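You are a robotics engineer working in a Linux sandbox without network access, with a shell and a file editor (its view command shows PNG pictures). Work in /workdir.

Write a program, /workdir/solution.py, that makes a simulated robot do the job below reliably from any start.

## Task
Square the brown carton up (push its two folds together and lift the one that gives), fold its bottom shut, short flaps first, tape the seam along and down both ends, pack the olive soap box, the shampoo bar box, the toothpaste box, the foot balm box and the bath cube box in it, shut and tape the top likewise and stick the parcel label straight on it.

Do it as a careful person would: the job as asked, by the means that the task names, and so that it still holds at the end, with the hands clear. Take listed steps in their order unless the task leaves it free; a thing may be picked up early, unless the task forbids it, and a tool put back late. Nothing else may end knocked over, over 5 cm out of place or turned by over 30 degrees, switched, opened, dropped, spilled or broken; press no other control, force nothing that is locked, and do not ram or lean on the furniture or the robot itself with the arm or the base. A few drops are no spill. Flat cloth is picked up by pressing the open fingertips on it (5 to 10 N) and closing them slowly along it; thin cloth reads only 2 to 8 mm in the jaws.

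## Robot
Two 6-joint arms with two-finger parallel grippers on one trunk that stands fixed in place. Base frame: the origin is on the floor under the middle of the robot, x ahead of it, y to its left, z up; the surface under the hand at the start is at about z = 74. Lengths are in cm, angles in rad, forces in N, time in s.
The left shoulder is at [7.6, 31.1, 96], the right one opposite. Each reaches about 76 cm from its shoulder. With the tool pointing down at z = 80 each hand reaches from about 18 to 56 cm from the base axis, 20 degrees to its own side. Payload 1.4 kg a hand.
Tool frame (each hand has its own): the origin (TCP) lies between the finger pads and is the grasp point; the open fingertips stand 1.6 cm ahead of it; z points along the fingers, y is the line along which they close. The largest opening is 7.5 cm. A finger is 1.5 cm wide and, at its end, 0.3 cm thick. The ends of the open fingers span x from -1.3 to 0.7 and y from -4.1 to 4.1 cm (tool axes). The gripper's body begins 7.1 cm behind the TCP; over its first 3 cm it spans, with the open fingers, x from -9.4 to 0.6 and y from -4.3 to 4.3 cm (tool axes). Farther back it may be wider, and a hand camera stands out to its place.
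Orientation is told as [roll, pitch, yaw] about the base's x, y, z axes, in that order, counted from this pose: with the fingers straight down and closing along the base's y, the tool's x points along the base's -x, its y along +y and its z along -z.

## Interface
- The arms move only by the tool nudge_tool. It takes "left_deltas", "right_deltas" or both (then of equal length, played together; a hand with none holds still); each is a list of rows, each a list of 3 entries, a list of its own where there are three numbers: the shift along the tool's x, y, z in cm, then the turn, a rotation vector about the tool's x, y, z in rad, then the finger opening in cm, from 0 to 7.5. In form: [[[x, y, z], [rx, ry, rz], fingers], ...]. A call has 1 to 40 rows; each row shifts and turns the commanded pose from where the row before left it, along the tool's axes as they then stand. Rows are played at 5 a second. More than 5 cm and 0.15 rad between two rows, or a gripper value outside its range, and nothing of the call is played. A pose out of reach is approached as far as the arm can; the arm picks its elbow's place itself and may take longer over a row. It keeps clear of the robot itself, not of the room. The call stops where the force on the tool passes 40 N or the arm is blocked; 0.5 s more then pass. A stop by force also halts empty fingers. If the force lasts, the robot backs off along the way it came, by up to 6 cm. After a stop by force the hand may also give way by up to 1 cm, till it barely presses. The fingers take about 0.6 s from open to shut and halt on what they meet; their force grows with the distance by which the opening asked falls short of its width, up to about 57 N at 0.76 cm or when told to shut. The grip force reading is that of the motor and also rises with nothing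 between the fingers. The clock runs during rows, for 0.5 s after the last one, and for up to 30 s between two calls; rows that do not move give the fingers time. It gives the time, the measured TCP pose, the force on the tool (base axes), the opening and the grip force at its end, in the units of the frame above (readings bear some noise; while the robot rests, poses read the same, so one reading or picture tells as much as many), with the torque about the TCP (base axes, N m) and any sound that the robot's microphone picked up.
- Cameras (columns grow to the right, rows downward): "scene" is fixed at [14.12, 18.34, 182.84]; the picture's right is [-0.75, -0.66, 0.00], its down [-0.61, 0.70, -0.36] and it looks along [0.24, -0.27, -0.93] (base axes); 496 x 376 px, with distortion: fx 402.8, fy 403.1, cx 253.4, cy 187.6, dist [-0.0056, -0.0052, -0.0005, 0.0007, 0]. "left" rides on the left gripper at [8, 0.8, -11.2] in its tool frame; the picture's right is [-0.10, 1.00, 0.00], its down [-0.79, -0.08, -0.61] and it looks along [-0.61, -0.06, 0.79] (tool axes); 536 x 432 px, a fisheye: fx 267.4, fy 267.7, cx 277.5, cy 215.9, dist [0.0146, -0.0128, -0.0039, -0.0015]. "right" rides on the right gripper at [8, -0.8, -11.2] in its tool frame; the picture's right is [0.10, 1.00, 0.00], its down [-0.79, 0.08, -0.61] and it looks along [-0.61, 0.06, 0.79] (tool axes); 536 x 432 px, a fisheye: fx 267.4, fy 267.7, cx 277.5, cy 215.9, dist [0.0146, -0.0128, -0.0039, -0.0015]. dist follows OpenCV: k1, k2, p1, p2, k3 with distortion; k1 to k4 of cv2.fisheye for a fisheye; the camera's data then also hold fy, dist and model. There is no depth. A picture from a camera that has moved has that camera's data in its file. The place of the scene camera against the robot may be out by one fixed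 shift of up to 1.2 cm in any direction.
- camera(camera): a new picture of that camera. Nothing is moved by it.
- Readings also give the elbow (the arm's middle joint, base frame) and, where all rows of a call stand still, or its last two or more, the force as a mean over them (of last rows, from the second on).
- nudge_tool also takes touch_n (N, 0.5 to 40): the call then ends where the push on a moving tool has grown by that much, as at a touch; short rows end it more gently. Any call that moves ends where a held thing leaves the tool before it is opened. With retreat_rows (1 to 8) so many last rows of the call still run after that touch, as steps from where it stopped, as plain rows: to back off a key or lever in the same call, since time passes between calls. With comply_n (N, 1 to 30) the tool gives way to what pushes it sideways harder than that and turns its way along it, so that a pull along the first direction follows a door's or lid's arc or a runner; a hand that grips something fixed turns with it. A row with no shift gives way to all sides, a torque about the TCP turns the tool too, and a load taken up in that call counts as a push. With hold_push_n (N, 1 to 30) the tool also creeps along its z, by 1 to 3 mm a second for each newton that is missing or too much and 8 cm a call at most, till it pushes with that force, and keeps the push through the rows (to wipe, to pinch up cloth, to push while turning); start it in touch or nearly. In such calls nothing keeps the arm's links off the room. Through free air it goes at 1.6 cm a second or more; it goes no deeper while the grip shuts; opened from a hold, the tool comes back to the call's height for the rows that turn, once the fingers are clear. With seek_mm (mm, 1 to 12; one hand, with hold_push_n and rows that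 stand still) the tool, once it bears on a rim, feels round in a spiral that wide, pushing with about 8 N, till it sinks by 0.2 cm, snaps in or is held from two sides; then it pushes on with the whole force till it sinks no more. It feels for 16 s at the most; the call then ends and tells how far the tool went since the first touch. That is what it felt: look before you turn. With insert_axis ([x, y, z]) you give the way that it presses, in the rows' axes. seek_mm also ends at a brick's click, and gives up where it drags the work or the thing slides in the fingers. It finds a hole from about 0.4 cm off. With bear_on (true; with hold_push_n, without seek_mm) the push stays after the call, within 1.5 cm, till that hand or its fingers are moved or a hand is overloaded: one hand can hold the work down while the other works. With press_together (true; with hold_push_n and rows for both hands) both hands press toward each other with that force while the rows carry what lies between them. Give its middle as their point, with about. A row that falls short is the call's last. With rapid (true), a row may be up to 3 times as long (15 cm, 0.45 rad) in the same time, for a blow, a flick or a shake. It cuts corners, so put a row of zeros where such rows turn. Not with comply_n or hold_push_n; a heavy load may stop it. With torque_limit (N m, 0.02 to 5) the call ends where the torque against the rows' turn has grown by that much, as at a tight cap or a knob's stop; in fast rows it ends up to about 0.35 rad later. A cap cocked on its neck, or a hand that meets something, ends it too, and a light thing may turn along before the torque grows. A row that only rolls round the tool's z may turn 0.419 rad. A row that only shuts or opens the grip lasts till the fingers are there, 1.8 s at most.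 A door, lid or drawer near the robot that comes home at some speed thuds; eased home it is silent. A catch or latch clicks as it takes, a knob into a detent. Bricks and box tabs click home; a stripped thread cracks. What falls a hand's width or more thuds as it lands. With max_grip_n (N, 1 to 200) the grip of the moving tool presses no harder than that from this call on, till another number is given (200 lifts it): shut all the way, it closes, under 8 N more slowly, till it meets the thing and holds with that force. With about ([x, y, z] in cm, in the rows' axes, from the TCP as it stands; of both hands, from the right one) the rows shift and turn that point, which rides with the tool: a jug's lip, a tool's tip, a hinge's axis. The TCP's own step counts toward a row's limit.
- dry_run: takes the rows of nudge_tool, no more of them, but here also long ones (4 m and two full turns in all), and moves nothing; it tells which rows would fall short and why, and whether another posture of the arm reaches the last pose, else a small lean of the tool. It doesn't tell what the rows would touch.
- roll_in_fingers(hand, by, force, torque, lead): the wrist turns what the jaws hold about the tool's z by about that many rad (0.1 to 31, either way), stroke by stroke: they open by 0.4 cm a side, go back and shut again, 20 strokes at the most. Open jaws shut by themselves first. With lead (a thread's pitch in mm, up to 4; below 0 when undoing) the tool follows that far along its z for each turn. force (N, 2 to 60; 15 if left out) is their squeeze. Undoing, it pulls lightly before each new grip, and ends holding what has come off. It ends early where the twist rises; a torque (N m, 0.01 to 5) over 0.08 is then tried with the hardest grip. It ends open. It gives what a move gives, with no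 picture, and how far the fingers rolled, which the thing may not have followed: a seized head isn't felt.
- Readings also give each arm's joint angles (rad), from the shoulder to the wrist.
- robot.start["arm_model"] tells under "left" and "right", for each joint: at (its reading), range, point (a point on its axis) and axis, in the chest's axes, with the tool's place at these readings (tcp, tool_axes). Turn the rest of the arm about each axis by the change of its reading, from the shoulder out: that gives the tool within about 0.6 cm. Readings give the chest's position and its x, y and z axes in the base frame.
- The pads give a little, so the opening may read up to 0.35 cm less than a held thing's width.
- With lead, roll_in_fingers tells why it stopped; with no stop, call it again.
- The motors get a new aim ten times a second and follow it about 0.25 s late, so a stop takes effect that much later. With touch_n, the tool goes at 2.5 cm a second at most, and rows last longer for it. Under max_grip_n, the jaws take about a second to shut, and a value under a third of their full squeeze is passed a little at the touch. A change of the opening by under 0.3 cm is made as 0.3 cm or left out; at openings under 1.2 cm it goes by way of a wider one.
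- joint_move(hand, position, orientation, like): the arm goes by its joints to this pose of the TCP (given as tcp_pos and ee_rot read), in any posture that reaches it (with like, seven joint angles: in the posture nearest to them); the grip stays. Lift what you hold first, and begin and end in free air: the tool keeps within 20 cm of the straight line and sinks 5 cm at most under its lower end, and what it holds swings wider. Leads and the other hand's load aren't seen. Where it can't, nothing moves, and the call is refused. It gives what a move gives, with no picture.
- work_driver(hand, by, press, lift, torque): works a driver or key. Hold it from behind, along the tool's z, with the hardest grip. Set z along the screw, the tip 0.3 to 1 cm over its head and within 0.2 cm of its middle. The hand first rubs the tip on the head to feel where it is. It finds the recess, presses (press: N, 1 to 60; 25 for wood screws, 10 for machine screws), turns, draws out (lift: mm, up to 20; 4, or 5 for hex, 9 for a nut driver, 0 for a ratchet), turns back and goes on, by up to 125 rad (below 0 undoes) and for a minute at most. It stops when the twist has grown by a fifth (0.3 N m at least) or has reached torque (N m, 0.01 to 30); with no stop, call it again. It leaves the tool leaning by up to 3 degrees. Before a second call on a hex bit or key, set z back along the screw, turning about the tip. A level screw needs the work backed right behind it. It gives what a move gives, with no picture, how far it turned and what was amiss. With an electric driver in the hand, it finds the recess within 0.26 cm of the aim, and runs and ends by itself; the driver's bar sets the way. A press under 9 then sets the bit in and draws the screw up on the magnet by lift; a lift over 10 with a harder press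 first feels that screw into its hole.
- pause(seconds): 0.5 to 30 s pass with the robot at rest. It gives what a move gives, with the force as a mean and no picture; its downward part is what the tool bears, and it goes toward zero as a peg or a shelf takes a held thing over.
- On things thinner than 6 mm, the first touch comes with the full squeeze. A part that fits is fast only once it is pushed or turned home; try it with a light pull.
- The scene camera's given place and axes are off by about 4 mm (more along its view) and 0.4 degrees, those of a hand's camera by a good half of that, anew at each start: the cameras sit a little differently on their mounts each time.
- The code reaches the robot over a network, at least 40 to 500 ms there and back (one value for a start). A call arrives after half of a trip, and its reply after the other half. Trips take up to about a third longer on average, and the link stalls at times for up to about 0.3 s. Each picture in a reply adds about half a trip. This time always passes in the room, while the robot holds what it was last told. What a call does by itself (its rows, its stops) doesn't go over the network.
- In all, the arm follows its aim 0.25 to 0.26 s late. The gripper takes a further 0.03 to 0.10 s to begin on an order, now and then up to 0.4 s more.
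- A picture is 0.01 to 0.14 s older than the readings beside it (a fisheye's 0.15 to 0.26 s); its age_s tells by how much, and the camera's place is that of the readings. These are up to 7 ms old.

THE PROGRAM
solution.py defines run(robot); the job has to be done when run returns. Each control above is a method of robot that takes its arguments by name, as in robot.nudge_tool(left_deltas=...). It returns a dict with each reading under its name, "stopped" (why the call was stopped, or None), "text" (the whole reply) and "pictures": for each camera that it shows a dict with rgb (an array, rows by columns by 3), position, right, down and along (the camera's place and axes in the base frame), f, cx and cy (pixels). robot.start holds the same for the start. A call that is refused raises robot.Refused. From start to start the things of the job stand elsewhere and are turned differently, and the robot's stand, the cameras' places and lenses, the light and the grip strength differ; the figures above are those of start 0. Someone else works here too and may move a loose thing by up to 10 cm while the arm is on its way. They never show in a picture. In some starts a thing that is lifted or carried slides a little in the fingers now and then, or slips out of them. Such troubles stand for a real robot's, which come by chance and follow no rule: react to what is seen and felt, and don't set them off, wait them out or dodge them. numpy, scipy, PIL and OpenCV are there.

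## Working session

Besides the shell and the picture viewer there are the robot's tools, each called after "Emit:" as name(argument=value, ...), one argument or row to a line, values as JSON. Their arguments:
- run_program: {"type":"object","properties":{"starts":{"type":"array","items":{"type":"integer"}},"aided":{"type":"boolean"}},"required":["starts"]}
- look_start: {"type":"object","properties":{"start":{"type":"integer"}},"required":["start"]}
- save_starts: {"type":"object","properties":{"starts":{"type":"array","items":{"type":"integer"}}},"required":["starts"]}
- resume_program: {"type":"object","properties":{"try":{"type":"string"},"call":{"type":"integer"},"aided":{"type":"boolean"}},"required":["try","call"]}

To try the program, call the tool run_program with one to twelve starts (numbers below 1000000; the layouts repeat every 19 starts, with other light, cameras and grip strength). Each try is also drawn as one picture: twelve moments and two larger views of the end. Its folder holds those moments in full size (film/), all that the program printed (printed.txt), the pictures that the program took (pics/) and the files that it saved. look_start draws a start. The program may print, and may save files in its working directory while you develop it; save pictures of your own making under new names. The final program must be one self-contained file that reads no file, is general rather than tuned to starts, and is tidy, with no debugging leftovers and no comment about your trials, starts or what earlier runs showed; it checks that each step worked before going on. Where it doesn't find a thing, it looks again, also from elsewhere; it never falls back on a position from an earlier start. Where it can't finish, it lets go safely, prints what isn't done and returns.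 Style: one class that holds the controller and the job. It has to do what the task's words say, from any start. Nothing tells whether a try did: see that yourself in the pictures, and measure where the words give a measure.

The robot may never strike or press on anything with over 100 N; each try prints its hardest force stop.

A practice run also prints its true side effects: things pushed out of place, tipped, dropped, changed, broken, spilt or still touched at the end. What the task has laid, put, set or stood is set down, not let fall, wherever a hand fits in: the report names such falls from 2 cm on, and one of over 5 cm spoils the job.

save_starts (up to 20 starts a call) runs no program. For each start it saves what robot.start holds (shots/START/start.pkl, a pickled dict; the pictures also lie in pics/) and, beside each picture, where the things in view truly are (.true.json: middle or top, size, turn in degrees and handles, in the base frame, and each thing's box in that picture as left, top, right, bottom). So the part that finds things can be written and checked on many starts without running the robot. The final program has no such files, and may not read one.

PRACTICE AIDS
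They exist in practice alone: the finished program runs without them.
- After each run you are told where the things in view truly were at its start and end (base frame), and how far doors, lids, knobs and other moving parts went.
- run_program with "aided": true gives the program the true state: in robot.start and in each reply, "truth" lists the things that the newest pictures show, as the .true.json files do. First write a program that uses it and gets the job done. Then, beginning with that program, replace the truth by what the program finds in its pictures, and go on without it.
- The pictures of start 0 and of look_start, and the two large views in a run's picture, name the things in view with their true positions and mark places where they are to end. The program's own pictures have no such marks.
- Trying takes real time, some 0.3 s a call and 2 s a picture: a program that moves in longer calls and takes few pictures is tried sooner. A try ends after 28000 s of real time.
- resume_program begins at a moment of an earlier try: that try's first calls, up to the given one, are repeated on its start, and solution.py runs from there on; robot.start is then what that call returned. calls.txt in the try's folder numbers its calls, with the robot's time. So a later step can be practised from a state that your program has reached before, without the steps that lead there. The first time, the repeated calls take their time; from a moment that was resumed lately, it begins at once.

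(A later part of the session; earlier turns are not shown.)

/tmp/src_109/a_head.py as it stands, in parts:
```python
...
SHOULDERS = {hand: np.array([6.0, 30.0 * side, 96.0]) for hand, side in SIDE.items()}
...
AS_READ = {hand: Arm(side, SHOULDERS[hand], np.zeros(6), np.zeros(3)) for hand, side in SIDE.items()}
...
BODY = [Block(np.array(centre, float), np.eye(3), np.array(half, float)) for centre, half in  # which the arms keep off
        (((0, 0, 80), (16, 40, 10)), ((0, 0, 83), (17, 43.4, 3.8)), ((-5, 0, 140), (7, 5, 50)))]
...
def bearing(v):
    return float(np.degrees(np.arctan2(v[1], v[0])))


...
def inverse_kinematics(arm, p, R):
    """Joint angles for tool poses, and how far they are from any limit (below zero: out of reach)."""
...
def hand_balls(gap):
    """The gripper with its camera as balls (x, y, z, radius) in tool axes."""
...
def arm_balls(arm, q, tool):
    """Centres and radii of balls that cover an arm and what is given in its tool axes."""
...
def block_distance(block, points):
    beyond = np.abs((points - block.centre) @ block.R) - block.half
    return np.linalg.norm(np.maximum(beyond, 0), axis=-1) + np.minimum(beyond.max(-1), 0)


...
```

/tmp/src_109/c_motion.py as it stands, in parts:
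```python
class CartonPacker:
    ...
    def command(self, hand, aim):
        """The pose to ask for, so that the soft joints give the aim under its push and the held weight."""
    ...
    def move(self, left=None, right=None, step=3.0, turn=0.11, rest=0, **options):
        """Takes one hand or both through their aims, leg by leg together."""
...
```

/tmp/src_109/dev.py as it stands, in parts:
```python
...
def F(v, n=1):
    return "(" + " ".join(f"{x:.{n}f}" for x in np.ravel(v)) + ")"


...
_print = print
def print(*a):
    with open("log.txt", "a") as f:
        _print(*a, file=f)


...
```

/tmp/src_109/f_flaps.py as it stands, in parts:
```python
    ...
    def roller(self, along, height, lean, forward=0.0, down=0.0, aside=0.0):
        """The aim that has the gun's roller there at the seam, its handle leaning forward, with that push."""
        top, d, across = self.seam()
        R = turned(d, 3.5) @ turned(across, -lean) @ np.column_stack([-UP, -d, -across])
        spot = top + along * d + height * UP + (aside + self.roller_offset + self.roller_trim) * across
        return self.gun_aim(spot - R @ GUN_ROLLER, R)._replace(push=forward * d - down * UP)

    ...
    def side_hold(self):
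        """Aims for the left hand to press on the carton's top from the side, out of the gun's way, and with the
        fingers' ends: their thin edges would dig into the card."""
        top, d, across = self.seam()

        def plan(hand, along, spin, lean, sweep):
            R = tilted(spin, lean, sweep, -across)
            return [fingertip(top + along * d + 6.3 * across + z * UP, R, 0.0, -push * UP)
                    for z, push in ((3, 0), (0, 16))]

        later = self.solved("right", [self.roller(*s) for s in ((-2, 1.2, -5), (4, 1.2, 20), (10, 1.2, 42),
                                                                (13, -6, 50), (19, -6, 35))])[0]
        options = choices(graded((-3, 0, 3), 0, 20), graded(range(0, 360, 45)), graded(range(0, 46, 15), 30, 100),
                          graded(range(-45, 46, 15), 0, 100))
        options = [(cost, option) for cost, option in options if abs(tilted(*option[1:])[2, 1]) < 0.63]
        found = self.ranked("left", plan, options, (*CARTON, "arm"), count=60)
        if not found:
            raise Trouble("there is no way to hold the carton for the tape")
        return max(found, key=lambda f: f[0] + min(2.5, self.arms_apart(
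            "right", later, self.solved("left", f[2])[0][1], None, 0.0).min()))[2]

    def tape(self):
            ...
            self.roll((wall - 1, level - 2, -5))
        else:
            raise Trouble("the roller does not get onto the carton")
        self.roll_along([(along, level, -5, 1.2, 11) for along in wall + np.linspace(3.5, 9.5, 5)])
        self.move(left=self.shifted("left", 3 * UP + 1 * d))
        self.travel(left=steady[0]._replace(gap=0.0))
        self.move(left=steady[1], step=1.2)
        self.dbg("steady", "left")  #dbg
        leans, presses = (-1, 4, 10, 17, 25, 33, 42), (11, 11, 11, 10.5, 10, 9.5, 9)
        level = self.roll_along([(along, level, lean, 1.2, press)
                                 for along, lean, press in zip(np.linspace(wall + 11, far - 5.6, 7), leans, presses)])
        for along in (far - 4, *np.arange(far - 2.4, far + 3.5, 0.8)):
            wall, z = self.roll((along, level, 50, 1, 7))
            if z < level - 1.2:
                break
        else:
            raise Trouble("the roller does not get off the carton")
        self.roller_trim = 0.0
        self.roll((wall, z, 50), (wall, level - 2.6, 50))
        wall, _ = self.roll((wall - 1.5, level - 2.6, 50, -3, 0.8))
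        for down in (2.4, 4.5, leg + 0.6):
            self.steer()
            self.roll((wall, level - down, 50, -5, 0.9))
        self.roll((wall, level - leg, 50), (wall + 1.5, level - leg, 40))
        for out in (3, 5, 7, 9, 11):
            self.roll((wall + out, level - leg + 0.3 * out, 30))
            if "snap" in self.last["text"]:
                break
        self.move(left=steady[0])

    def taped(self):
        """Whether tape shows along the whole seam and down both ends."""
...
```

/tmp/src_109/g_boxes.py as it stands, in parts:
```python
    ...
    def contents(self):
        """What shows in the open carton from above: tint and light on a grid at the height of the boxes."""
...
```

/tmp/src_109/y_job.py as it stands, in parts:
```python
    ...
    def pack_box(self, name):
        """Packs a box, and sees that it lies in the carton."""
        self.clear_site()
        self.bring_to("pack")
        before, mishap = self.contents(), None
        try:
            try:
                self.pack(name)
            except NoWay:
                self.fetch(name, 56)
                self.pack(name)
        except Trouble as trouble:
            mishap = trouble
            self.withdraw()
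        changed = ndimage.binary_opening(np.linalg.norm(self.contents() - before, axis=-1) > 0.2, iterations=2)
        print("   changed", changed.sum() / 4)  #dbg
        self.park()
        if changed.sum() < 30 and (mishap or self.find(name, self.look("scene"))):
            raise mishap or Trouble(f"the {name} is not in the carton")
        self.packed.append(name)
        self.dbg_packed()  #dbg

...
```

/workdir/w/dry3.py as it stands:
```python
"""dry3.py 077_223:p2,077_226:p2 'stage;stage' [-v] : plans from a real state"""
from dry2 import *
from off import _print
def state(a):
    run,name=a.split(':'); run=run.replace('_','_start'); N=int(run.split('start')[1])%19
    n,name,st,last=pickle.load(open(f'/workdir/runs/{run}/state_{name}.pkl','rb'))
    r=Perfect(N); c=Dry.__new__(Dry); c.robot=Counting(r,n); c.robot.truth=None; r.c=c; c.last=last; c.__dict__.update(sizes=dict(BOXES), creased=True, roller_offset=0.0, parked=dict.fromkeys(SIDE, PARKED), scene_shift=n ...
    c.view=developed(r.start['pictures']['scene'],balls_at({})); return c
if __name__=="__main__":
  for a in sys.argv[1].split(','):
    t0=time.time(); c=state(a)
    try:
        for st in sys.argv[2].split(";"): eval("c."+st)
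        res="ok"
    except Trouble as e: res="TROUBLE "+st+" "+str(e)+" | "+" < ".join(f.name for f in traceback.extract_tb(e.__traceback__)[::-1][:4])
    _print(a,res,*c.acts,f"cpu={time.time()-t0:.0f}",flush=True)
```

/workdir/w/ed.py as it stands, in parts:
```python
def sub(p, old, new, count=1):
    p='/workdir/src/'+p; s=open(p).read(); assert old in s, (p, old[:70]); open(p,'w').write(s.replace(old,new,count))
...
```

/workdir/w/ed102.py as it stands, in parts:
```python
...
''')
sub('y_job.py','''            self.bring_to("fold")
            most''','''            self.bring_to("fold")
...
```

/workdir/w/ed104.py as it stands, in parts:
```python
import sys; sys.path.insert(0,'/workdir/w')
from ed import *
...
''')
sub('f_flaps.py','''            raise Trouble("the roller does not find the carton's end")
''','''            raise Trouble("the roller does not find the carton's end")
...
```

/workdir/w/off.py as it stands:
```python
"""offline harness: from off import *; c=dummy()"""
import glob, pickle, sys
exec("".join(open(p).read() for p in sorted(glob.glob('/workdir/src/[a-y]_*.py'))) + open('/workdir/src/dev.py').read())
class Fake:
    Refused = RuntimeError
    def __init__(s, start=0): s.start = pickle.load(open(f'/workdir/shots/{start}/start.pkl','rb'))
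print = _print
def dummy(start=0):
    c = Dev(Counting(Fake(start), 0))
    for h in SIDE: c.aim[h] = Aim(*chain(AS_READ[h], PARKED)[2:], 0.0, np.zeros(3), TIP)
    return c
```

```bash
cd /workdir; cat > w/s43.py <<'EOF'
from dry3 import *
from off import _print
def parts(c,aim):
    p,R=c.command("right",aim); q=inverse_kinematics(AS_READ["right"],p,R)[0]
    tool=hand_balls(2.2); cen,rad=arm_balls(AS_READ["right"],q,tool)
    out=[]
    for b in BODY[1:]:
        d=block_distance(b,cen)-rad; i=d.argmin(); out.append(f"{d[i]:.1f}@{i}{F(cen[i],0)}")
    own=np.linalg.norm(cen[13:,None]-cen[None,:8],axis=-1)-rad[13:,None]-rad[:8]
    sh=(np.linalg.norm(cen[10:]-SHOULDERS["right"],axis=-1)-rad[10:]).min()-7
    return " ".join(out)+f" own {own.min()+1:.1f} sh {sh:.1f} q{F(q,2)}"
for st,off in (("109_376:fold1",1.7),("109_338:fold1",1.5),("109_357:fold1",1.0),("108_358:fold1",0.0),("108_350:fold1",0.2),("108_356:fold1",0.4)):
    c=state(st); c.roller_offset=off; c.roller_trim=0
    c.held["right"]=None
    _print(st,F(c.carton.centre),round(bearing(c.carton.R[:,0])))
    for s in ((15.1,-1.1,50),(15.1,-1.1,45),(15.1,-1.1,40),(13,-5.5,50,-5,.9),(23.7,-2,30)): _print("   ",s,parts(c,c.roller(*s)))
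EOF
w/py s43.py; grep -E "^  R.* 50.0" runs/109_start357/log.txt | head -12 | cut -c1-110
```

```text
109_376:fold1 (39.9 -6.9 87.1) -33
    (15.1, -1.1, 50) 15.3@0(6 -28 107) -3.9@10(2 4 114) own 8.6 sh 20.7 q(1.70 0.03 2.03 -0.11 2.52 -0.62)
    (15.1, -1.1, 45) 15.3@0(6 -28 107) -2.6@12(3 5 122) own 8.6 sh 20.7 q(1.65 -0.03 2.01 -0.04 2.45 -0.55)
    (15.1, -1.1, 40) 15.2@0(6 -29 107) -0.7@12(5 4 123) own 8.5 sh 20.7 q(1.59 -0.08 2.00 0.01 2.38 -0.48)
    (13, -5.5, 50, -5, 0.9) 12.3@32(14 -6 101) -1.6@12(4 5 114) own 8.6 sh 17.2 q(1.62 0.05 2.22 -0.25 2.56 -0.72)
    (23.7, -2, 30) 15.3@0(6 -28 107) -3.9@10(2 4 118) own 8.5 sh 23.2 q(1.69 0.02 1.83 0.15 2.42 -0.24)
109_338:fold1 (39.7 -6.7 87.1) -36
    (15.1, -1.1, 50) 15.2@0(6 -27 107) -3.5@9(3 -1 116) own 8.7 sh 22.0 q(1.69 0.10 1.95 -0.08 2.56 -0.57)
    (15.1, -1.1, 45) 15.3@0(6 -28 107) -2.4@10(3 5 115) own 8.6 sh 21.9 q(1.65 0.04 1.94 -0.02 2.50 -0.50)
    (15.1, -1.1, 40) 15.3@0(6 -28 107) -0.9@11(5 5 120) own 8.5 sh 21.8 q(1.60 -0.01 1.94 0.03 2.43 -0.44)
    (13, -5.5, 50, -5, 0.9) 12.1@32(13 -4 101) -1.5@11(4 6 111) own 8.6 sh 18.3 q(1.62 0.11 2.15 -0.22 2.61 -0.68)
    (23.7, -2, 30) 15.2@0(6 -27 107) -3.5@9(3 -1 122) own 8.5 sh 24.7 q(1.69 0.09 1.75 0.18 2.46 -0.20)
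109_357:fold1 (40.1 -6.9 87.1) -34
    (15.1, -1.1, 50) 15.3@0(6 -28 107) -3.9@10(2 4 114) own 8.6 sh 20.5 q(1.69 0.02 2.03 -0.11 2.53 -0.60)
    (15.1, -1.1, 45) 15.3@0(6 -28 107) -2.6@12(3 5 122) own 8.6 sh 20.5 q(1.65 -0.03 2.02 -0.04 2.46 -0.53)
    (15.1, -1.1, 40) 15.2@0(6 -29 107) -0.7@12(5 4 123) own 8.5 sh 20.5 q(1.59 -0.08 2.01 0.02 2.39 -0.47)
    (13, -5.5, 50, -5, 0.9) 12.3@32(14 -6 101) -1.6@12(4 5 114) own 8.6 sh 16.9 q(1.62 0.04 2.23 -0.24 2.57 -0.70)
    (23.7, -2, 30) 15.3@0(6 -28 107) -3.8@10(2 4 118) own 8.5 sh 23.1 q(1.69 0.02 1.83 0.16 2.43 -0.23)
108_358:fold1 (39.2 -7.4 87.1) -33
    (15.1, -1.1, 50) 15.2@0(6 -29 107) -2.7@12(3 4 119) own 8.6 sh 18.1 q(1.65 -0.07 2.12 -0.02 2.44 -0.57)
    (15.1, -1.1, 45) 15.2@0(6 -29 106) -0.8@12(5 3 121) own 8.5 sh 18.0 q(1.60 -0.12 2.10 0.05 2.36 -0.50)
    (15.1, -1.1, 40) 15.1@0(6 -30 106) 1.1@11(7 1 120) own 8.4 sh 18.0 q(1.54 -0.17 2.08 0.11 2.29 -0.44)
    (13, -5.5, 50, -5, 0.9) 11.7@32(15 -9 100) 0.0@12(6 3 114) own 8.6 sh 14.7 q(1.57 -0.06 2.32 -0.16 2.47 -0.67)
    (23.7, -2, 30) 15.2@0(6 -29 107) -2.6@12(3 5 124) own 8.3 sh 20.1 q(1.65 -0.07 1.92 0.25 2.33 -0.19)
108_350:fold1 (39.7 -7.5 87.1) -34
    (15.1, -1.1, 50) 15.2@32(12 -4 104) -2.7@12(3 5 119) own 8.6 sh 18.7 q(1.65 -0.05 2.11 -0.07 2.45 -0.57)
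    (15.1, -1.1, 45) 15.2@0(6 -29 107) -0.9@12(5 4 121) own 8.5 sh 18.6 q(1.60 -0.10 2.10 0.01 2.38 -0.51)
    (15.1, -1.1, 40) 15.1@0(6 -30 106) 1.0@11(7 1 120) own 8.4 sh 18.6 q(1.54 -0.15 2.08 0.07 2.30 -0.44)
    (13, -5.5, 50, -5, 0.9) 11.4@32(15 -8 100) -0.0@12(6 4 114) own 8.5 sh 15.4 q(1.57 -0.03 2.31 -0.21 2.48 -0.68)
    (23.7, -2, 30) 15.2@0(6 -29 107) -2.6@12(3 5 124) own 8.4 sh 20.8 q(1.65 -0.06 1.91 0.20 2.35 -0.20)
108_356:fold1 (39.8 -7.1 87.1) -33
    (15.1, -1.1, 50) 15.1@32(13 -4 104) -1.7@12(4 5 119) own 8.5 sh 19.1 q(1.62 -0.03 2.10 -0.05 2.40 -0.60)
    (15.1, -1.1, 45) 15.2@0(6 -29 107) 0.0@9(6 -5 118) own 8.5 sh 19.0 q(1.57 -0.09 2.08 0.03 2.33 -0.53)
    (15.1, -1.1, 40) 15.2@0(6 -29 106) 1.6@9(7 -7 119) own 8.4 sh 18.9 q(1.51 -0.14 2.07 0.09 2.25 -0.47)
    (13, -5.5, 50, -5, 0.9) 11.4@32(16 -8 100) 0.7@9(7 -6 111) own 8.5 sh 16.0 q(1.54 -0.01 2.29 -0.19 2.43 -0.70)
    (23.7, -2, 30) 15.3@0(6 -28 107) -1.6@11(4 4 121) own 8.3 sh 20.7 q(1.62 -0.04 1.91 0.22 2.30 -0.23)
  R265 (9.0 1.8 50.0 1.0 7.0) -> (9.6 1.2 1.7) f (0.5 -0.2 -7.1) [35.5, -13.9, 87.1] -33.0 
  R266 (10.6 1.8 50.0 1.0 7.0) -> (11.1 1.0 1.8) f (0.4 0.1 -7.3) [35.5, -13.9, 87.1] -33.0  heard: rip
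  R267 (11.4 1.8 50.0 1.0 7.0) -> (11.9 1.1 1.8) f (0.7 -0.3 -7.1) [35.5, -13.9, 87.1] -33.0 
  R268 (12.2 1.8 50.0 1.0 7.0) -> (15.1 0.7 -1.5) f (-0.6 0.5 -2.4) [35.5, -13.9, 87.1] -33.0 
  R269 (15.1 -0.8 50.0) -> (15.4 1.2 -1.2) f (-0.3 0.1 1.3) [35.5, -13.9, 87.1] -33.0 
  R270 (13.6 -0.8 50.0 -3.0 0.8) -> (13.0 0.5 -1.2) f (-2.8 1.1 0.7) [35.5, -13.9, 87.1] -33.0 
  R271 (13.0 -0.6 50.0 -5.0 0.9) -> (12.8 1.0 -1.3) f (-5.4 1.5 0.5) [35.5, -13.9, 87.1] -33.0  heard: rip
  R272 (13.0 -2.7 50.0 -5.0 0.9) -> (12.9 1.4 -3.0) f (-5.8 1.6 -0.2) [35.5, -13.9, 87.1] -33.0 
  R273 (13.0 -5.8 50.0 -5.0 0.9) -> (13.1 1.3 -6.0) f (-6.3 1.9 -0.6) [35.5, -13.9, 87.1] -33.0  heard: rip
  R550 (9.0 1.5 50.0 1.0 7.0) -> (10.3 1.0 1.5) f (-0.7 0.8 -7.2) [44.2, -0.2, 79.2] -32.0  heard: rip
  R551 (10.6 1.5 50.0 1.0 7.0) -> (11.5 0.7 1.5) f (0.3 -0.1 -6.5) [44.2, -0.2, 79.2] -32.0 
  R552 (11.4 1.5 50.0 1.0 7.0) -> (14.1 -0.3 -1.6) f (-2.1 2.7 -3.5) [44.2, -0.2, 79.2] -32.0 
```

```bash
cd /workdir; for d in runs/109_*; do echo -n "${d#runs/}: "; grep -E "^  R.* (30|40).0\) ->" $d/log.txt | awk '{s=($0~/snap/)?"S":(($0~/rip/)?"r":"."); printf "%s%s ", substr($2,2), s} $0~/snap/{printf "| "}'; echo; done
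```

```text
109_start338: 13.6. 15.1. 17.1. 19.1. 21.1S | 
109_start352: 14.0. 15.5. 17.5. 19.5. 21.5S | 14.2. 15.7. 17.7. 19.7. 21.7S | 
109_start357: 14.5. 16.0. 18.0. 20.0. 22.0S | 14.5. 16.0. 18.0. 20.0. 22.0S | 
109_start365: 14.3. 15.8. 17.8. 19.8. 21.8S | 14.2. 15.7. 17.7. 19.7. 21.7S | 
109_start367: 14.3. 15.8. 17.8. 19.8. 21.8S | 
109_start368: 14.3. 15.8. 17.8. 19.8. 21.8S | 14.3. 15.8. 17.8. 19.8. 21.8S | 
109_start370: 13.8. 15.3. 17.3. 19.3. 21.3S | 14.2. 15.7. 17.7. 19.7. 21.7S | 
109_start372: 14.4. 15.9. 17.9. 19.9. 21.9S | 14.5. 16.0. 18.0. 20.0. 22.0S | 
109_start373: 14.2. 15.7. 17.7. 19.7. 21.7S | 14.2. 15.7. 17.7. 19.7. 21.7S | 
109_start376: 14.2. 15.7. 17.7. 19.7. 21.7. 13.9. 15.4. 17.4. 19.4. 21.4S | 14.7. 16.2. 18.2. 20.2. 22.2S | 
109_start378: 14.3. 15.8. 17.8. 19.8. 21.8S | 14.6. 16.1. 18.1. 20.1. 22.1S | 
109_start379: 14.5. 16.0. 18.0. 20.0. 22.0S | 
```

```bash
cd /workdir; python3 - <<'EOF'
import sys; sys.path.insert(0,'/workdir/w')
from ed import *
sub('f_flaps.py','leans, presses = (-1, 4, 10, 17, 25, 33, 42)','leans, presses = (-1, 4, 10, 17, 24, 31, 39)')
s=open('/workdir/src/f_flaps.py').read()
i=s.index('        for along in (far - 4, *np.arange'); j=s.index('        self.move(left=steady[0])\n\n    def taped')
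t=s[i:j].replace(', 50',', 46').replace('level - leg, 40)','level - leg, 38)').replace('0.3 * out, 30)','0.3 * out, 35 - 1.5 * out)')
open('/workdir/src/f_flaps.py','w').write(s[:i]+t+s[j:]); print(t)
sub('f_flaps.py','''((-2, 1.2, -5), (4, 1.2, 20), (10, 1.2, 42),
                                                                (13, -6, 50), (19, -6, 35))''','''((-2, 1.2, -5), (4, 1.2, 20), (10, 1.2, 42),
                                                                (13, -6, 46), (19, -6, 30))''')
sub('y_job.py','''        changed = ndimage.binary_opening(np.linalg.norm(self.contents() - before, axis=-1) > 0.2, iterations=2)
''','''        changed = ndimage.gaussian_filter(np.minimum(np.linalg.norm(self.contents() - before, axis=-1), 0.4), 2) > 0.2
''')
sub('y_job.py','changed.sum() < 30','changed.sum() < 70')
EOF
for f in $(grep -l -E "TROUBLE.*(gun has slipped|gun has shifted|handle is not)" runs/*/log.txt); do echo "--- $f"; grep -E -A9 "TROUBLE.*(gun has slipped|gun has shifted|handle is not)" $f | grep -E "TROUBLE|find.* gun " | cut -c1-60,135-230 | awk '/TROUBLE/{n=0; print} /find/{if(n++<1)print}' | head -8; done 2>/dev/null | head -90
```

```text
        for along in (far - 4, *np.arange(far - 2.4, far + 3.5, 0.8)):
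            wall, z = self.roll((along, level, 46, 1, 7))
            if z < level - 1.2:
                break
        else:
            raise Trouble("the roller does not get off the carton")
        self.roller_trim = 0.0
        self.roll((wall, z, 46), (wall, level - 2.6, 46))
        wall, _ = self.roll((wall - 1.5, level - 2.6, 46, -3, 0.8))
        for down in (2.4, 4.5, leg + 0.6):
            self.steer()
            self.roll((wall, level - down, 46, -5, 0.9))
        self.roll((wall, level - leg, 46), (wall + 1.5, level - leg, 38))
        for out in (3, 5, 7, 9, 11):
            self.roll((wall + out, level - leg + 0.3 * out, 35 - 1.5 * out))
            if "snap" in self.last["text"]:
                break

--- runs/077_start215/log.txt
!! TROUBLE tape1 236 the gun has slipped out of the fingers ed pose is now the measured one | play < play < move < take_gun
   find[240s] gun 0.58/0.99/(0.0) (44 -53 17) err (0.2 0.3 0
--- runs/077_start223/log.txt
!! TROUBLE room 56 the gun has slipped out of the fingers |  pose is now the measured one | play < play < move < travel
   find[61s] gun 0.74/1.00/(-0.0) (42 -49 20) err (0.3 0.3 0
--- runs/080_start229/log.txt
!! TROUBLE tape1 186 the gun has slipped out of the fingers ed pose is now the measured one | play < play < move < take_gun
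   find[190s] gun 0.62/0.99/(-0.0) (35 -52 25) err (-0.3 -0.
--- runs/086_start309/log.txt
!! TROUBLE tape1 186 the gun has slipped out of the fingers ded pose is now the measured one | play < play < move < travel
   find[190s] gun 0.56/0.97/(0.0) (63 -48 99) at (62.7 -47.7
--- runs/087_start310/log.txt
!! TROUBLE tape2 430 the gun has slipped out of the fingers ed pose is now the measured one | play < play < move < travel
   find[434s] gun 0.73/0.99/(-0.0) (52 -53 -1) at (52.5 -52.
--- runs/087_start318/log.txt
!! TROUBLE tape1 295 the gun has slipped out of the fingers ed pose is now the measured one | play < play < move < travel
   find[299s] gun 0.71/1.00/(-0.0) (41 -53 22) err (0.6 -0.5
--- runs/087_start320/log.txt
!! TROUBLE room 57 the gun has slipped out of the fingers |  pose is now the measured one | play < play < move < travel
!! TROUBLE room 84 the gun is not to be seen | None | locate
!! TROUBLE room 113 the gun is not to be seen | None | locat
!! TROUBLE room 142 the gun is not to be seen | None | locat
--- runs/095_start302/log.txt
!! TROUBLE room 59 the gun has slipped out of the fingers |  pose is now the measured one | play < play < move < travel
   find[64s] gun 0.67/1.00/(-0.0) (46 -49 7) at (46.1 -48.5 
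--- runs/108_start358/log.txt
!! TROUBLE tape2 522 the gun has slipped out of the fingers ded pose is now the measured one | play < play < move < travel
   find[526s] gun 0.70/0.99/(-0.0) (60 -48 38) at (60.3 -48.
!! TROUBLE gun 542 the gun has slipped out of the fingers |  pose is now the measured one | play < play < move < take_gun
   find[546s] gun 0.64/0.95/(-0.0) (61 -49 45) at (61.0 -49.
--- runs/109_start367/log.txt
!! TROUBLE tape2 512 the gun has slipped out of the fingers ded pose is now the measured one | play < play < move < travel
   find[516s] gun 0.65/0.97/(-0.0) (65 -35 93) at (65.2 -34.
!! TROUBLE tape2 517 there is no way to move the tape gun | 
--- runs/109_start368/log.txt
!! TROUBLE tape1 179 the gun has slipped out of the fingers ed pose is now the measured one | play < play < move < take_gun
   find[183s] gun 0.71/0.97/(-0.0) (35 -50 16) err (-0.1 -0.
!! TROUBLE tape2 467 the gun has slipped out of the fingers ed pose is now the measured one | play < play < move < take_gun
   find[471s] gun 0.73/0.96/(-0.0) (35 -51 14) err (-0.2 -0.
--- runs/109_start376/log.txt
!! TROUBLE tape1 587 the gun has slipped out of the fingers ed pose is now the measured one | play < play < move < take_gun
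   find[593h] gun 0.71/0.88/(0.7) (2 -65 -53) err (-0.2 -1.3
```

```bash
cd /workdir; head -c 1500 w/mc.py; echo; echo ======; head -c 1500 w/mc2.py; echo; cat src/h_clear.py
```

```text
"""mc.py 'range(a,b)' [stages] : dry runs with jitter of arms, things and carton (seed%19 = layout)"""
from dry2 import *
from off import _print
class Jit(Dry):
    def see_carton(s,*a,**k):
        if s.jit:
            t=s.carton; g=s.rng
            s.note(on_table(t._replace(centre=t.centre+[*g.normal(0,0.9,2),0],R=turned(UP,g.normal(0,2.5))@t.R)))
        s.jit=False
        return super().see_carton()
    def lead_by_flaps(s,*a,**k):
        if k.get("alone"): s.acts.append("ALONE")
        super().lead_by_flaps(*a,**k); s.jit=True
    def stand_up(s,*a): super().stand_up(*a); s.jit=True
    def tip_over(s): super().tip_over(); s.jit=True
    def shut_long_flaps(s): super().shut_long_flaps(); s.jit=True
    def shut_short_flaps(s,**k): super().shut_short_flaps(**k); s.jit=True
    def tape(s): super().tape(); s.jit=True
    def shove(s,name):
        """the outside move"""
        for _ in range(50):
            by=s.rng.uniform(4,10)*heading(s.rng.uniform(0,360))
            if name=="carton":
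                if s.carton.shear<10: name="flat"
                else:
                    t=s.carton._replace(centre=s.carton.centre+by); pts=outline(panels(t))
                    if s.room(pts,CARTON)>1 and pts[:,0].min()>21: s.note(t); s.acts.append("SHOVE carton"+F(by[:2],0)); return
                    continue
            p=s.poses[name]+[*by[:2],s.rng.uniform(-15,15)]
            pts=outline(moved(bulk_of(name),*p))
            if s.room(pts,(name,*CARTON) if name=="flat
======
"""make room and pack only"""
from mc import *
from off import _print
for seed in eval(sys.argv[1]):
    t0=time.time(); c=jworld(seed); res="ok"
    def stand():
        (place,yaw)=c.site("pack"); u=heading(yaw)
        c.note(on_table(Tube(np.array([*place,0.]),turned(UP,yaw),90.,True,(0,0,0,0))))
    for st in ("c.make_room()","stand()","c.pack_all()"):
        try: eval(st)
        except Trouble as e: res="TROUBLE "+st+" "+str(e)+" | "+" < ".join(f.name for f in traceback.extract_tb(e.__traceback__)[::-1][:4]); break
        except Exception: res="CRASH "+traceback.format_exc()[-400:]; break
    _print(seed,seed%19,res,*[a for a in c.acts if a[0] in "SApr" or a[0]=="[" and "robot in" not in a and "box" not in a],f"t={c.last['time_s']:.0f} cpu={time.time()-t0:.0f}",flush=True)


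    # ---------------------------------------------------------------- making room

    def room(self, points, ignore=()):
        """The least distance of these points from the things."""
        return min(block_distance(block, points).min() for name, blocks in self.blocks.items()
                   if name not in ignore for block in blocks)

    def table_margin(self, points):
        return min(cv2.pointPolygonTest(self.table, (float(x), float(y)), True) for x, y in points)

    def push_round(self, name):
        """Turns a box that lies crosswise at the end of the arms' reach till it points at a shoulder: one of its ends
        is pushed away, or drawn nearer with the fingers hooked over it."""
        box, pose = self.blocks[name][0], self.poses[name]

        def away(hand):
            return unit((box.centre - SHOULDERS[hand]) * [1, 1, 0])

        def swing(hand, quarter, angle):
            """The box's pivot, the spot to push, the way to push it, and the turn that comes of it."""
            end = turned(UP, 90 * quarter) @ box.R[:, 0]
            turn = angle * np.sign(np.cross(end, away(hand))[2])
            way, length = np.sign(turn) * np.cross(UP, end), box.half[quarter % 2]
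            return box.centre - 0.8 * length * end, 1.5 * length * end - box.half[1 - quarter % 2] * way, way, turn

        def cost(hand, *option):
            pivot, _, _, turn = swing(hand, *option)
            self.set_pose(name, [*(pivot + turned(UP, turn) @ (box.centre - pivot))[:2], pose[2] + turn])
            cramped = max(-self.room(outline(self.blocks[name]), (name,)), 0)
            grips = self.box_grips(name, hand, loosely=True) if cramped < 1.7 else []
            self.set_pose(name, pose)
            return 0.5 * (hand == "right") + (option[1] < 0) + abs(turn) / 100 + 2 * cramped - grips[0][0] if grips else np.inf

        def plan(hand, option, *posture):
            pivot, spot, way, turn = swing(hand, *option)
            R = tilted(*posture, away(hand))
            steps = (((0, 3.5, 4), (0, 2.2, 0.2), (0, 0.1, 0.2), (0.5, 0.1, 0.2), (1, 0.1, 0.2), (1, 2, 0.5), (1, 3, 4))
                     if option[1] > 0 else ((0, 0, 4), (0, 1.4, 2), (0, 1.4, 0.2), (0.5, 1.6, 0), (1, 1.6, 0), (1, 2, 2), (1, 2, 4)))
            return [fingertip(pivot + turned(UP, share * turn) @ (spot - off * way) + z * UP, R, 0.0) for share, off, z in steps]

        pushing = choices(graded((90, 180, 270)), graded(range(40, 71, 10), 50, 60), graded((-15, 0, 15), 0, 50))
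        hooking = choices(graded((180,)), graded(range(35, 56, 5), 35, 30), graded((0,)))
        found = []
        for hand in SIDE:
            swings = itertools.product((0, 1, 2, 3) if box.half[0] < 3 else (0, 2), (-50, -35, 20, 35, 50, 65))
            options = [(price + more, (option, *posture)) for option in swings if (price := cost(hand, *option)) < np.inf
                       for more, posture in (pushing if option[1] > 0 else hooking)]
            found += [(score, hand, aims) for score, _, aims in self.ranked(hand, plan, sorted(options), (name,), enough=1.0)]
        if not found:
            raise NoWay(f"there is no way to reach the {name}")
        _, hand, aims = max(found, key=lambda f: f[0])
        self.park(OTHER[hand])
        self.travel(**{hand: aims[0]})
        self.move(**{hand: aims[1:]}, step=1.2)
        self.locate(name)

    def drag(self, name):
        """Presses on a box that lies too far or too near to be taken, and drags it toward where the left hand reaches well."""
        box = self.blocks[name][0]
        homeward, start = (HANDY - box.centre) * [1, 1, 0], self.room(outline([box]), (name,))

        def cost(shift):
            way = [outline([box._replace(centre=box.centre + share * shift)]) for share in (0.2, 0.4, 0.6, 0.8, 1)]
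            room, off = min(self.room(points, (name,)) for points in way), np.linalg.norm(homeward - shift)
            if room < min(start, 0.7) or off > np.linalg.norm(homeward) - 3 or self.table_margin(way[-1][:, :2]) < 1:
                return np.inf
            return max(off - 16, 0) / 4 + max(2.5 - room, 0) / 2 + np.linalg.norm(shift) / 20

        def plan(hand, shift, share, spin, lean):
            away = unit((box.centre - SHOULDERS[hand]) * [1, 1, 0])
            spot = box.centre + box.half[2] * UP - share * away / np.max(np.abs(away @ box.R)[:2] / (box.half[:2] - 1.1))
            R, pull = tilted(spin, lean, 0, away), 1.8 * unit(shift) - 5 * UP
            return [fingertip(spot + t * np.array(shift) + z * UP, R, 0.0, push) for t, z, push in
                    ((0, 3, None), (0, -0.5, None), (0, 0, -5 * UP), (0.1, 0, pull), (0.55, 0, pull), (1, 0, pull), (1, 3, None))]

        shifts = [length * turned(UP, turn) @ unit(homeward) for length in (6, 10, 14, 18) for turn in range(-60, 61, 15)]
        shifts = sorted((price, tuple(shift)) for shift in shifts if (price := cost(shift)) < np.inf)[:8]
        options = choices(shifts, graded((0, 0.5, 1, -1), 0, 1.5), graded((90, 150, 180, 210, 270)),
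                          graded((-30, -15, 0, 15, *range(30, 61, 5)), 0, 40))
        hand, option = self.choose(SIDE, plan, options, "reach the " + name, ignore=(name,), need=0.2, enough=1.0)
        aims = plan(hand, *option)
        self.park(OTHER[hand])
        self.travel(**{hand: aims[0]})
        self.move(**{hand: aims[1:3]}, step=1.0)
        self.dbg("pressed", hand)  #dbg
        if self.point(hand)[2] > box.centre[2]:
            self.move(**{hand: aims[3:-1]}, step=1.2, rest=1)
            self.set_pose(name, self.poses[name] + option[0])
        self.dbg("drawn", hand)  #dbg
        self.move(**{hand: [self.shifted(hand, z * UP) for z in (0, 3)]}, step=1.5)
        self.locate(name)

    def topple(self, name):
        """Pushes over a box that has come to stand on edge."""
        nearer = min(SIDE, key=lambda hand: np.linalg.norm(self.blocks[name][0].centre - SHOULDERS[hand]))
        if self.look_at(nearer, self.blocks[name][0].centre, 26):
            self.confirm(name, nearer)
        box = self.blocks[name][0]
        if self.sizes[name] == BOXES[name]:
            return

        def cost(side):
            fallen = box._replace(centre=box.centre + side * (box.half[2] + 2.5) * box.R[:, 1], half=box.half[[0, 2, 2]])
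            points = outline([fallen], 3.0)
            return max(2 - self.room(points, (name,)), 0) + max(3 - self.table_margin(points[:, :2]), 0)

        def plan(_, side, *posture):
            way = side * box.R[:, 1]
            spot = box.centre + (box.half[2] - 0.9) * UP - box.half[1] * way
            return [fingertip(spot + ahead * way + z * UP, tilted(*posture, way), 0.0)
                    for ahead, z in ((-2.5, 4), (-2.5, 0), (5.5, 0), (3.5, 4))]

        options = choices([(cost(side), side) for side in (1, -1)], graded(range(0, 360, 45)),
                          graded(range(0, 61, 15), 30, 40), graded(range(-50, 51, 25), 0, 80))
        hand, option = self.choose(SIDE, plan, options, "lay the " + name + " flat", ignore=(name,))
        aims = plan(hand, *option)
        self.park(OTHER[hand])
        self.travel(**{hand: aims[0]})
        self.move(**{hand: aims[1:]}, step=1.2)
        self.locate(name)

    def fetch(self, name, within=68):
        """Brings a box beside the site and so near to the left shoulder, if need be by way of the right hand."""
        for _ in range(6):
            places = self.free_places("left", name, within)
            if not places:
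                break
            with contextlib.suppress(NoWay):
                return self.put_aside("left", name, places)
            self.park("left")
            far = self.far(name)
            if far < 52 and self.box_grips(name, "left"):
                break
            with contextlib.suppress(NoWay):
                self.put_aside("right", name, self.free_places("right", name, max(far - 3, 49)))
                self.park("right")
                continue
            with contextlib.suppress(NoWay):
                self.drag(name)
                continue
            self.push_round(name)
        raise NoWay(f"there is no way to bring the {name} beside the site")

    def far(self, name):
        return np.linalg.norm(self.poses[name][:2] - SHOULDERS["left"][:2])

    def work_room(self):
        """The room that the work on the carton takes."""
        sweep = self.flat_sweep(self.flat_place(("gun", *BOXES))) if self.carton.shear < 10 else []
        return [*SITE, *sweep]

    def in_the_way(self, name, site):
        return name in self.blocks and name not in self.packed and (
            min(block_distance(block, outline(self.blocks[name])).min() for block in site) < 0 or self.far(name) > 69)

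    def clear_site(self, wait=False):
        """Moves the boxes that are in the carton's way, and brings far ones nearer where there is room."""
        site = self.work_room()
        for name in sorted(set(BOXES) - set(self.packed), key=self.far):
            if self.sizes[name] != BOXES[name]:
                self.topple(name)
            must = self.in_the_way(name, site)
            try:
                if must or self.far(name) > 58:
                    self.fetch(name, 68 if must or not self.box_grips(name, "left", loosely=True) else 56)
            except NoWay:
                if must and not wait:
                    raise

    @staticmethod
    def flat_sweep(pose):
        """The room that the flat carton and the hands at its folds take up."""
        return moved([level_block(0, 0, 78, (39, 26, 8)), level_block(0, 3, 78, (54, 12, 8))], *pose)

    def flat_cost(self, pose, ignore=()):
        """How ill a pose suits the flat carton for being squared up."""
        (place, yaw), u = self.site("flat"), heading(pose[2])
        off = (pose - [*place, yaw + 2.0 * (pose[0] - place[0])]) / [4.0, 6.0, 7.0]
        reach = self.solved("left", [fingertip([*pose[:2], TABLE] - 22 * u, leaning(u, 30, np.cross(u, UP)))])[1][0]
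        cramped = max(2.0 - self.room(outline(self.flat_sweep(pose)), (*CARTON, *ignore)), 0)
        return off @ off + cramped ** 2 + (max(0.35 - reach, 0) / 0.15) ** 2

    def flat_place(self, ignore=()):
        place, yaw = self.site("flat")
        return min((np.array([*place + [x, y], yaw + 2.0 * x + turn]) for x in (-3.5, -2, 0, 2) for y in range(-4, 11, 2)
                    for turn in (-4, 0, 4)), key=lambda pose: self.flat_cost(pose, ignore))

    def place_flat(self):
        """Brings the flat carton to where both hands reach its folds. Where it lags, the hands aim beyond."""
        best = self.flat_place(BOXES)
        for k in range(5):
            self.locate("flat")
            if self.flat_cost(self.poses["flat"], BOXES) < self.flat_cost(best, BOXES) + 1.2 + 0.3 * k:
                return
            goal = best + np.clip(0.6 * k * (best - self.poses["flat"]), [-2, -2, -4], [2, 2, 4])
            self.slide_carton(goal[:2], goal[2])
        self.locate("flat")

    def slide_carton(self, place, yaw):
        """Presses on the flat or the shut carton with both hands and slides it to a place, round what is in the way,
        or as far toward it as the arms reach."""
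        start, shut = self.carton, self.carton.shear > 10
        top, drag, over = (self.seam()[0][2], 3.0, 7) if shut else (TABLE + 3 * CARD, 2.2, 4)
        shift, swing = np.array([*(place - start.centre[:2]), 0.0]), wrapped(yaw - bearing(start.R[:, 0]), 180)

        def slid(x, y, turn):
            return start._replace(centre=start.centre + shift * [x, y, 0], R=turned(UP, turn * swing) @ start.R)

        def way(via):
            return [slid(*shares) for shares in (*np.linspace(0, via, 4)[1:], *np.linspace(via, 1, 4)[1:])]

        def worth(via):
            rooms = [min(self.room(outline(panels(tube)), CARTON), 3.0) for tube in way(via)]
            return sum(rooms) - np.abs(np.array(via) - 0.5).sum()

        stages = way(max(itertools.product((0.5, 0.0, 1.0), repeat=3), key=worth))

        def plan(hand, along, aside, *posture):
            def pressing(tube, z, push):
                spot = tube.centre - SIDE[hand] * along * tube.R[:, 0] + aside * np.cross(UP, tube.R[:, 0])
                R = tube.R @ start.R.T @ tilted(*posture, 0, heading(-40 * SIDE[hand]))
                return fingertip([*spot[:2], top + z], R, 2.0, -push * UP)

            aims = [pressing(tube, 0, 7) for tube in (start, *stages)]
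            pulls = [b._replace(push=b.push + drag * unit(b.p + b.R @ TIP - a.p - a.R @ TIP + 1e-6))
                     for a, b in itertools.pairwise(aims)]
            return [pressing(start, over, 0), aims[0], *pulls, aims[-1], *(pressing(stages[-1], z, 0) for z in (0, over))]

        alongs, asides = ([np.copysign(9, -start.R[1, 0])], (-5, 5)) if shut else (range(0, 17, 4), (-5, 0, 5, 10))
        options = choices(graded(alongs, 12, 30), graded(asides, 0, 25),
                          graded((0, 180)) + [(0.3, 90), (0.3, 270)], graded(range(-20, 51, 10), 0, 60))
        while True:
            try:
                chosen = self.choose_pair(plan, options, "slide the carton", CARTON, count=30, need=0.0, enough=0.0)
                break
            except NoWay:
                if len(stages) < 3:
                    raise
                del stages[-2:]
        aims = {hand: plan(hand, *chosen[hand]) for hand in SIDE}
        self.approach(**{hand: aims[hand][0] for hand in SIDE})
        self.move(**{hand: aims[hand][1] for hand in SIDE}, step=1.5)
        self.dbg("pressed", *SIDE)  #dbg
        self.move(**{hand: aims[hand][2:-3] for hand in SIDE}, step=1.5, rest=2)
        self.dbg("slid", *SIDE)  #dbg
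        self.move(**{hand: aims[hand][-3:] for hand in SIDE}, step=1.5)
        self.note(stages[-1])
        if not shut:
            self.poses["flat"] = np.array([*stages[-1].centre[:2], bearing(stages[-1].R[:, 0])])
```

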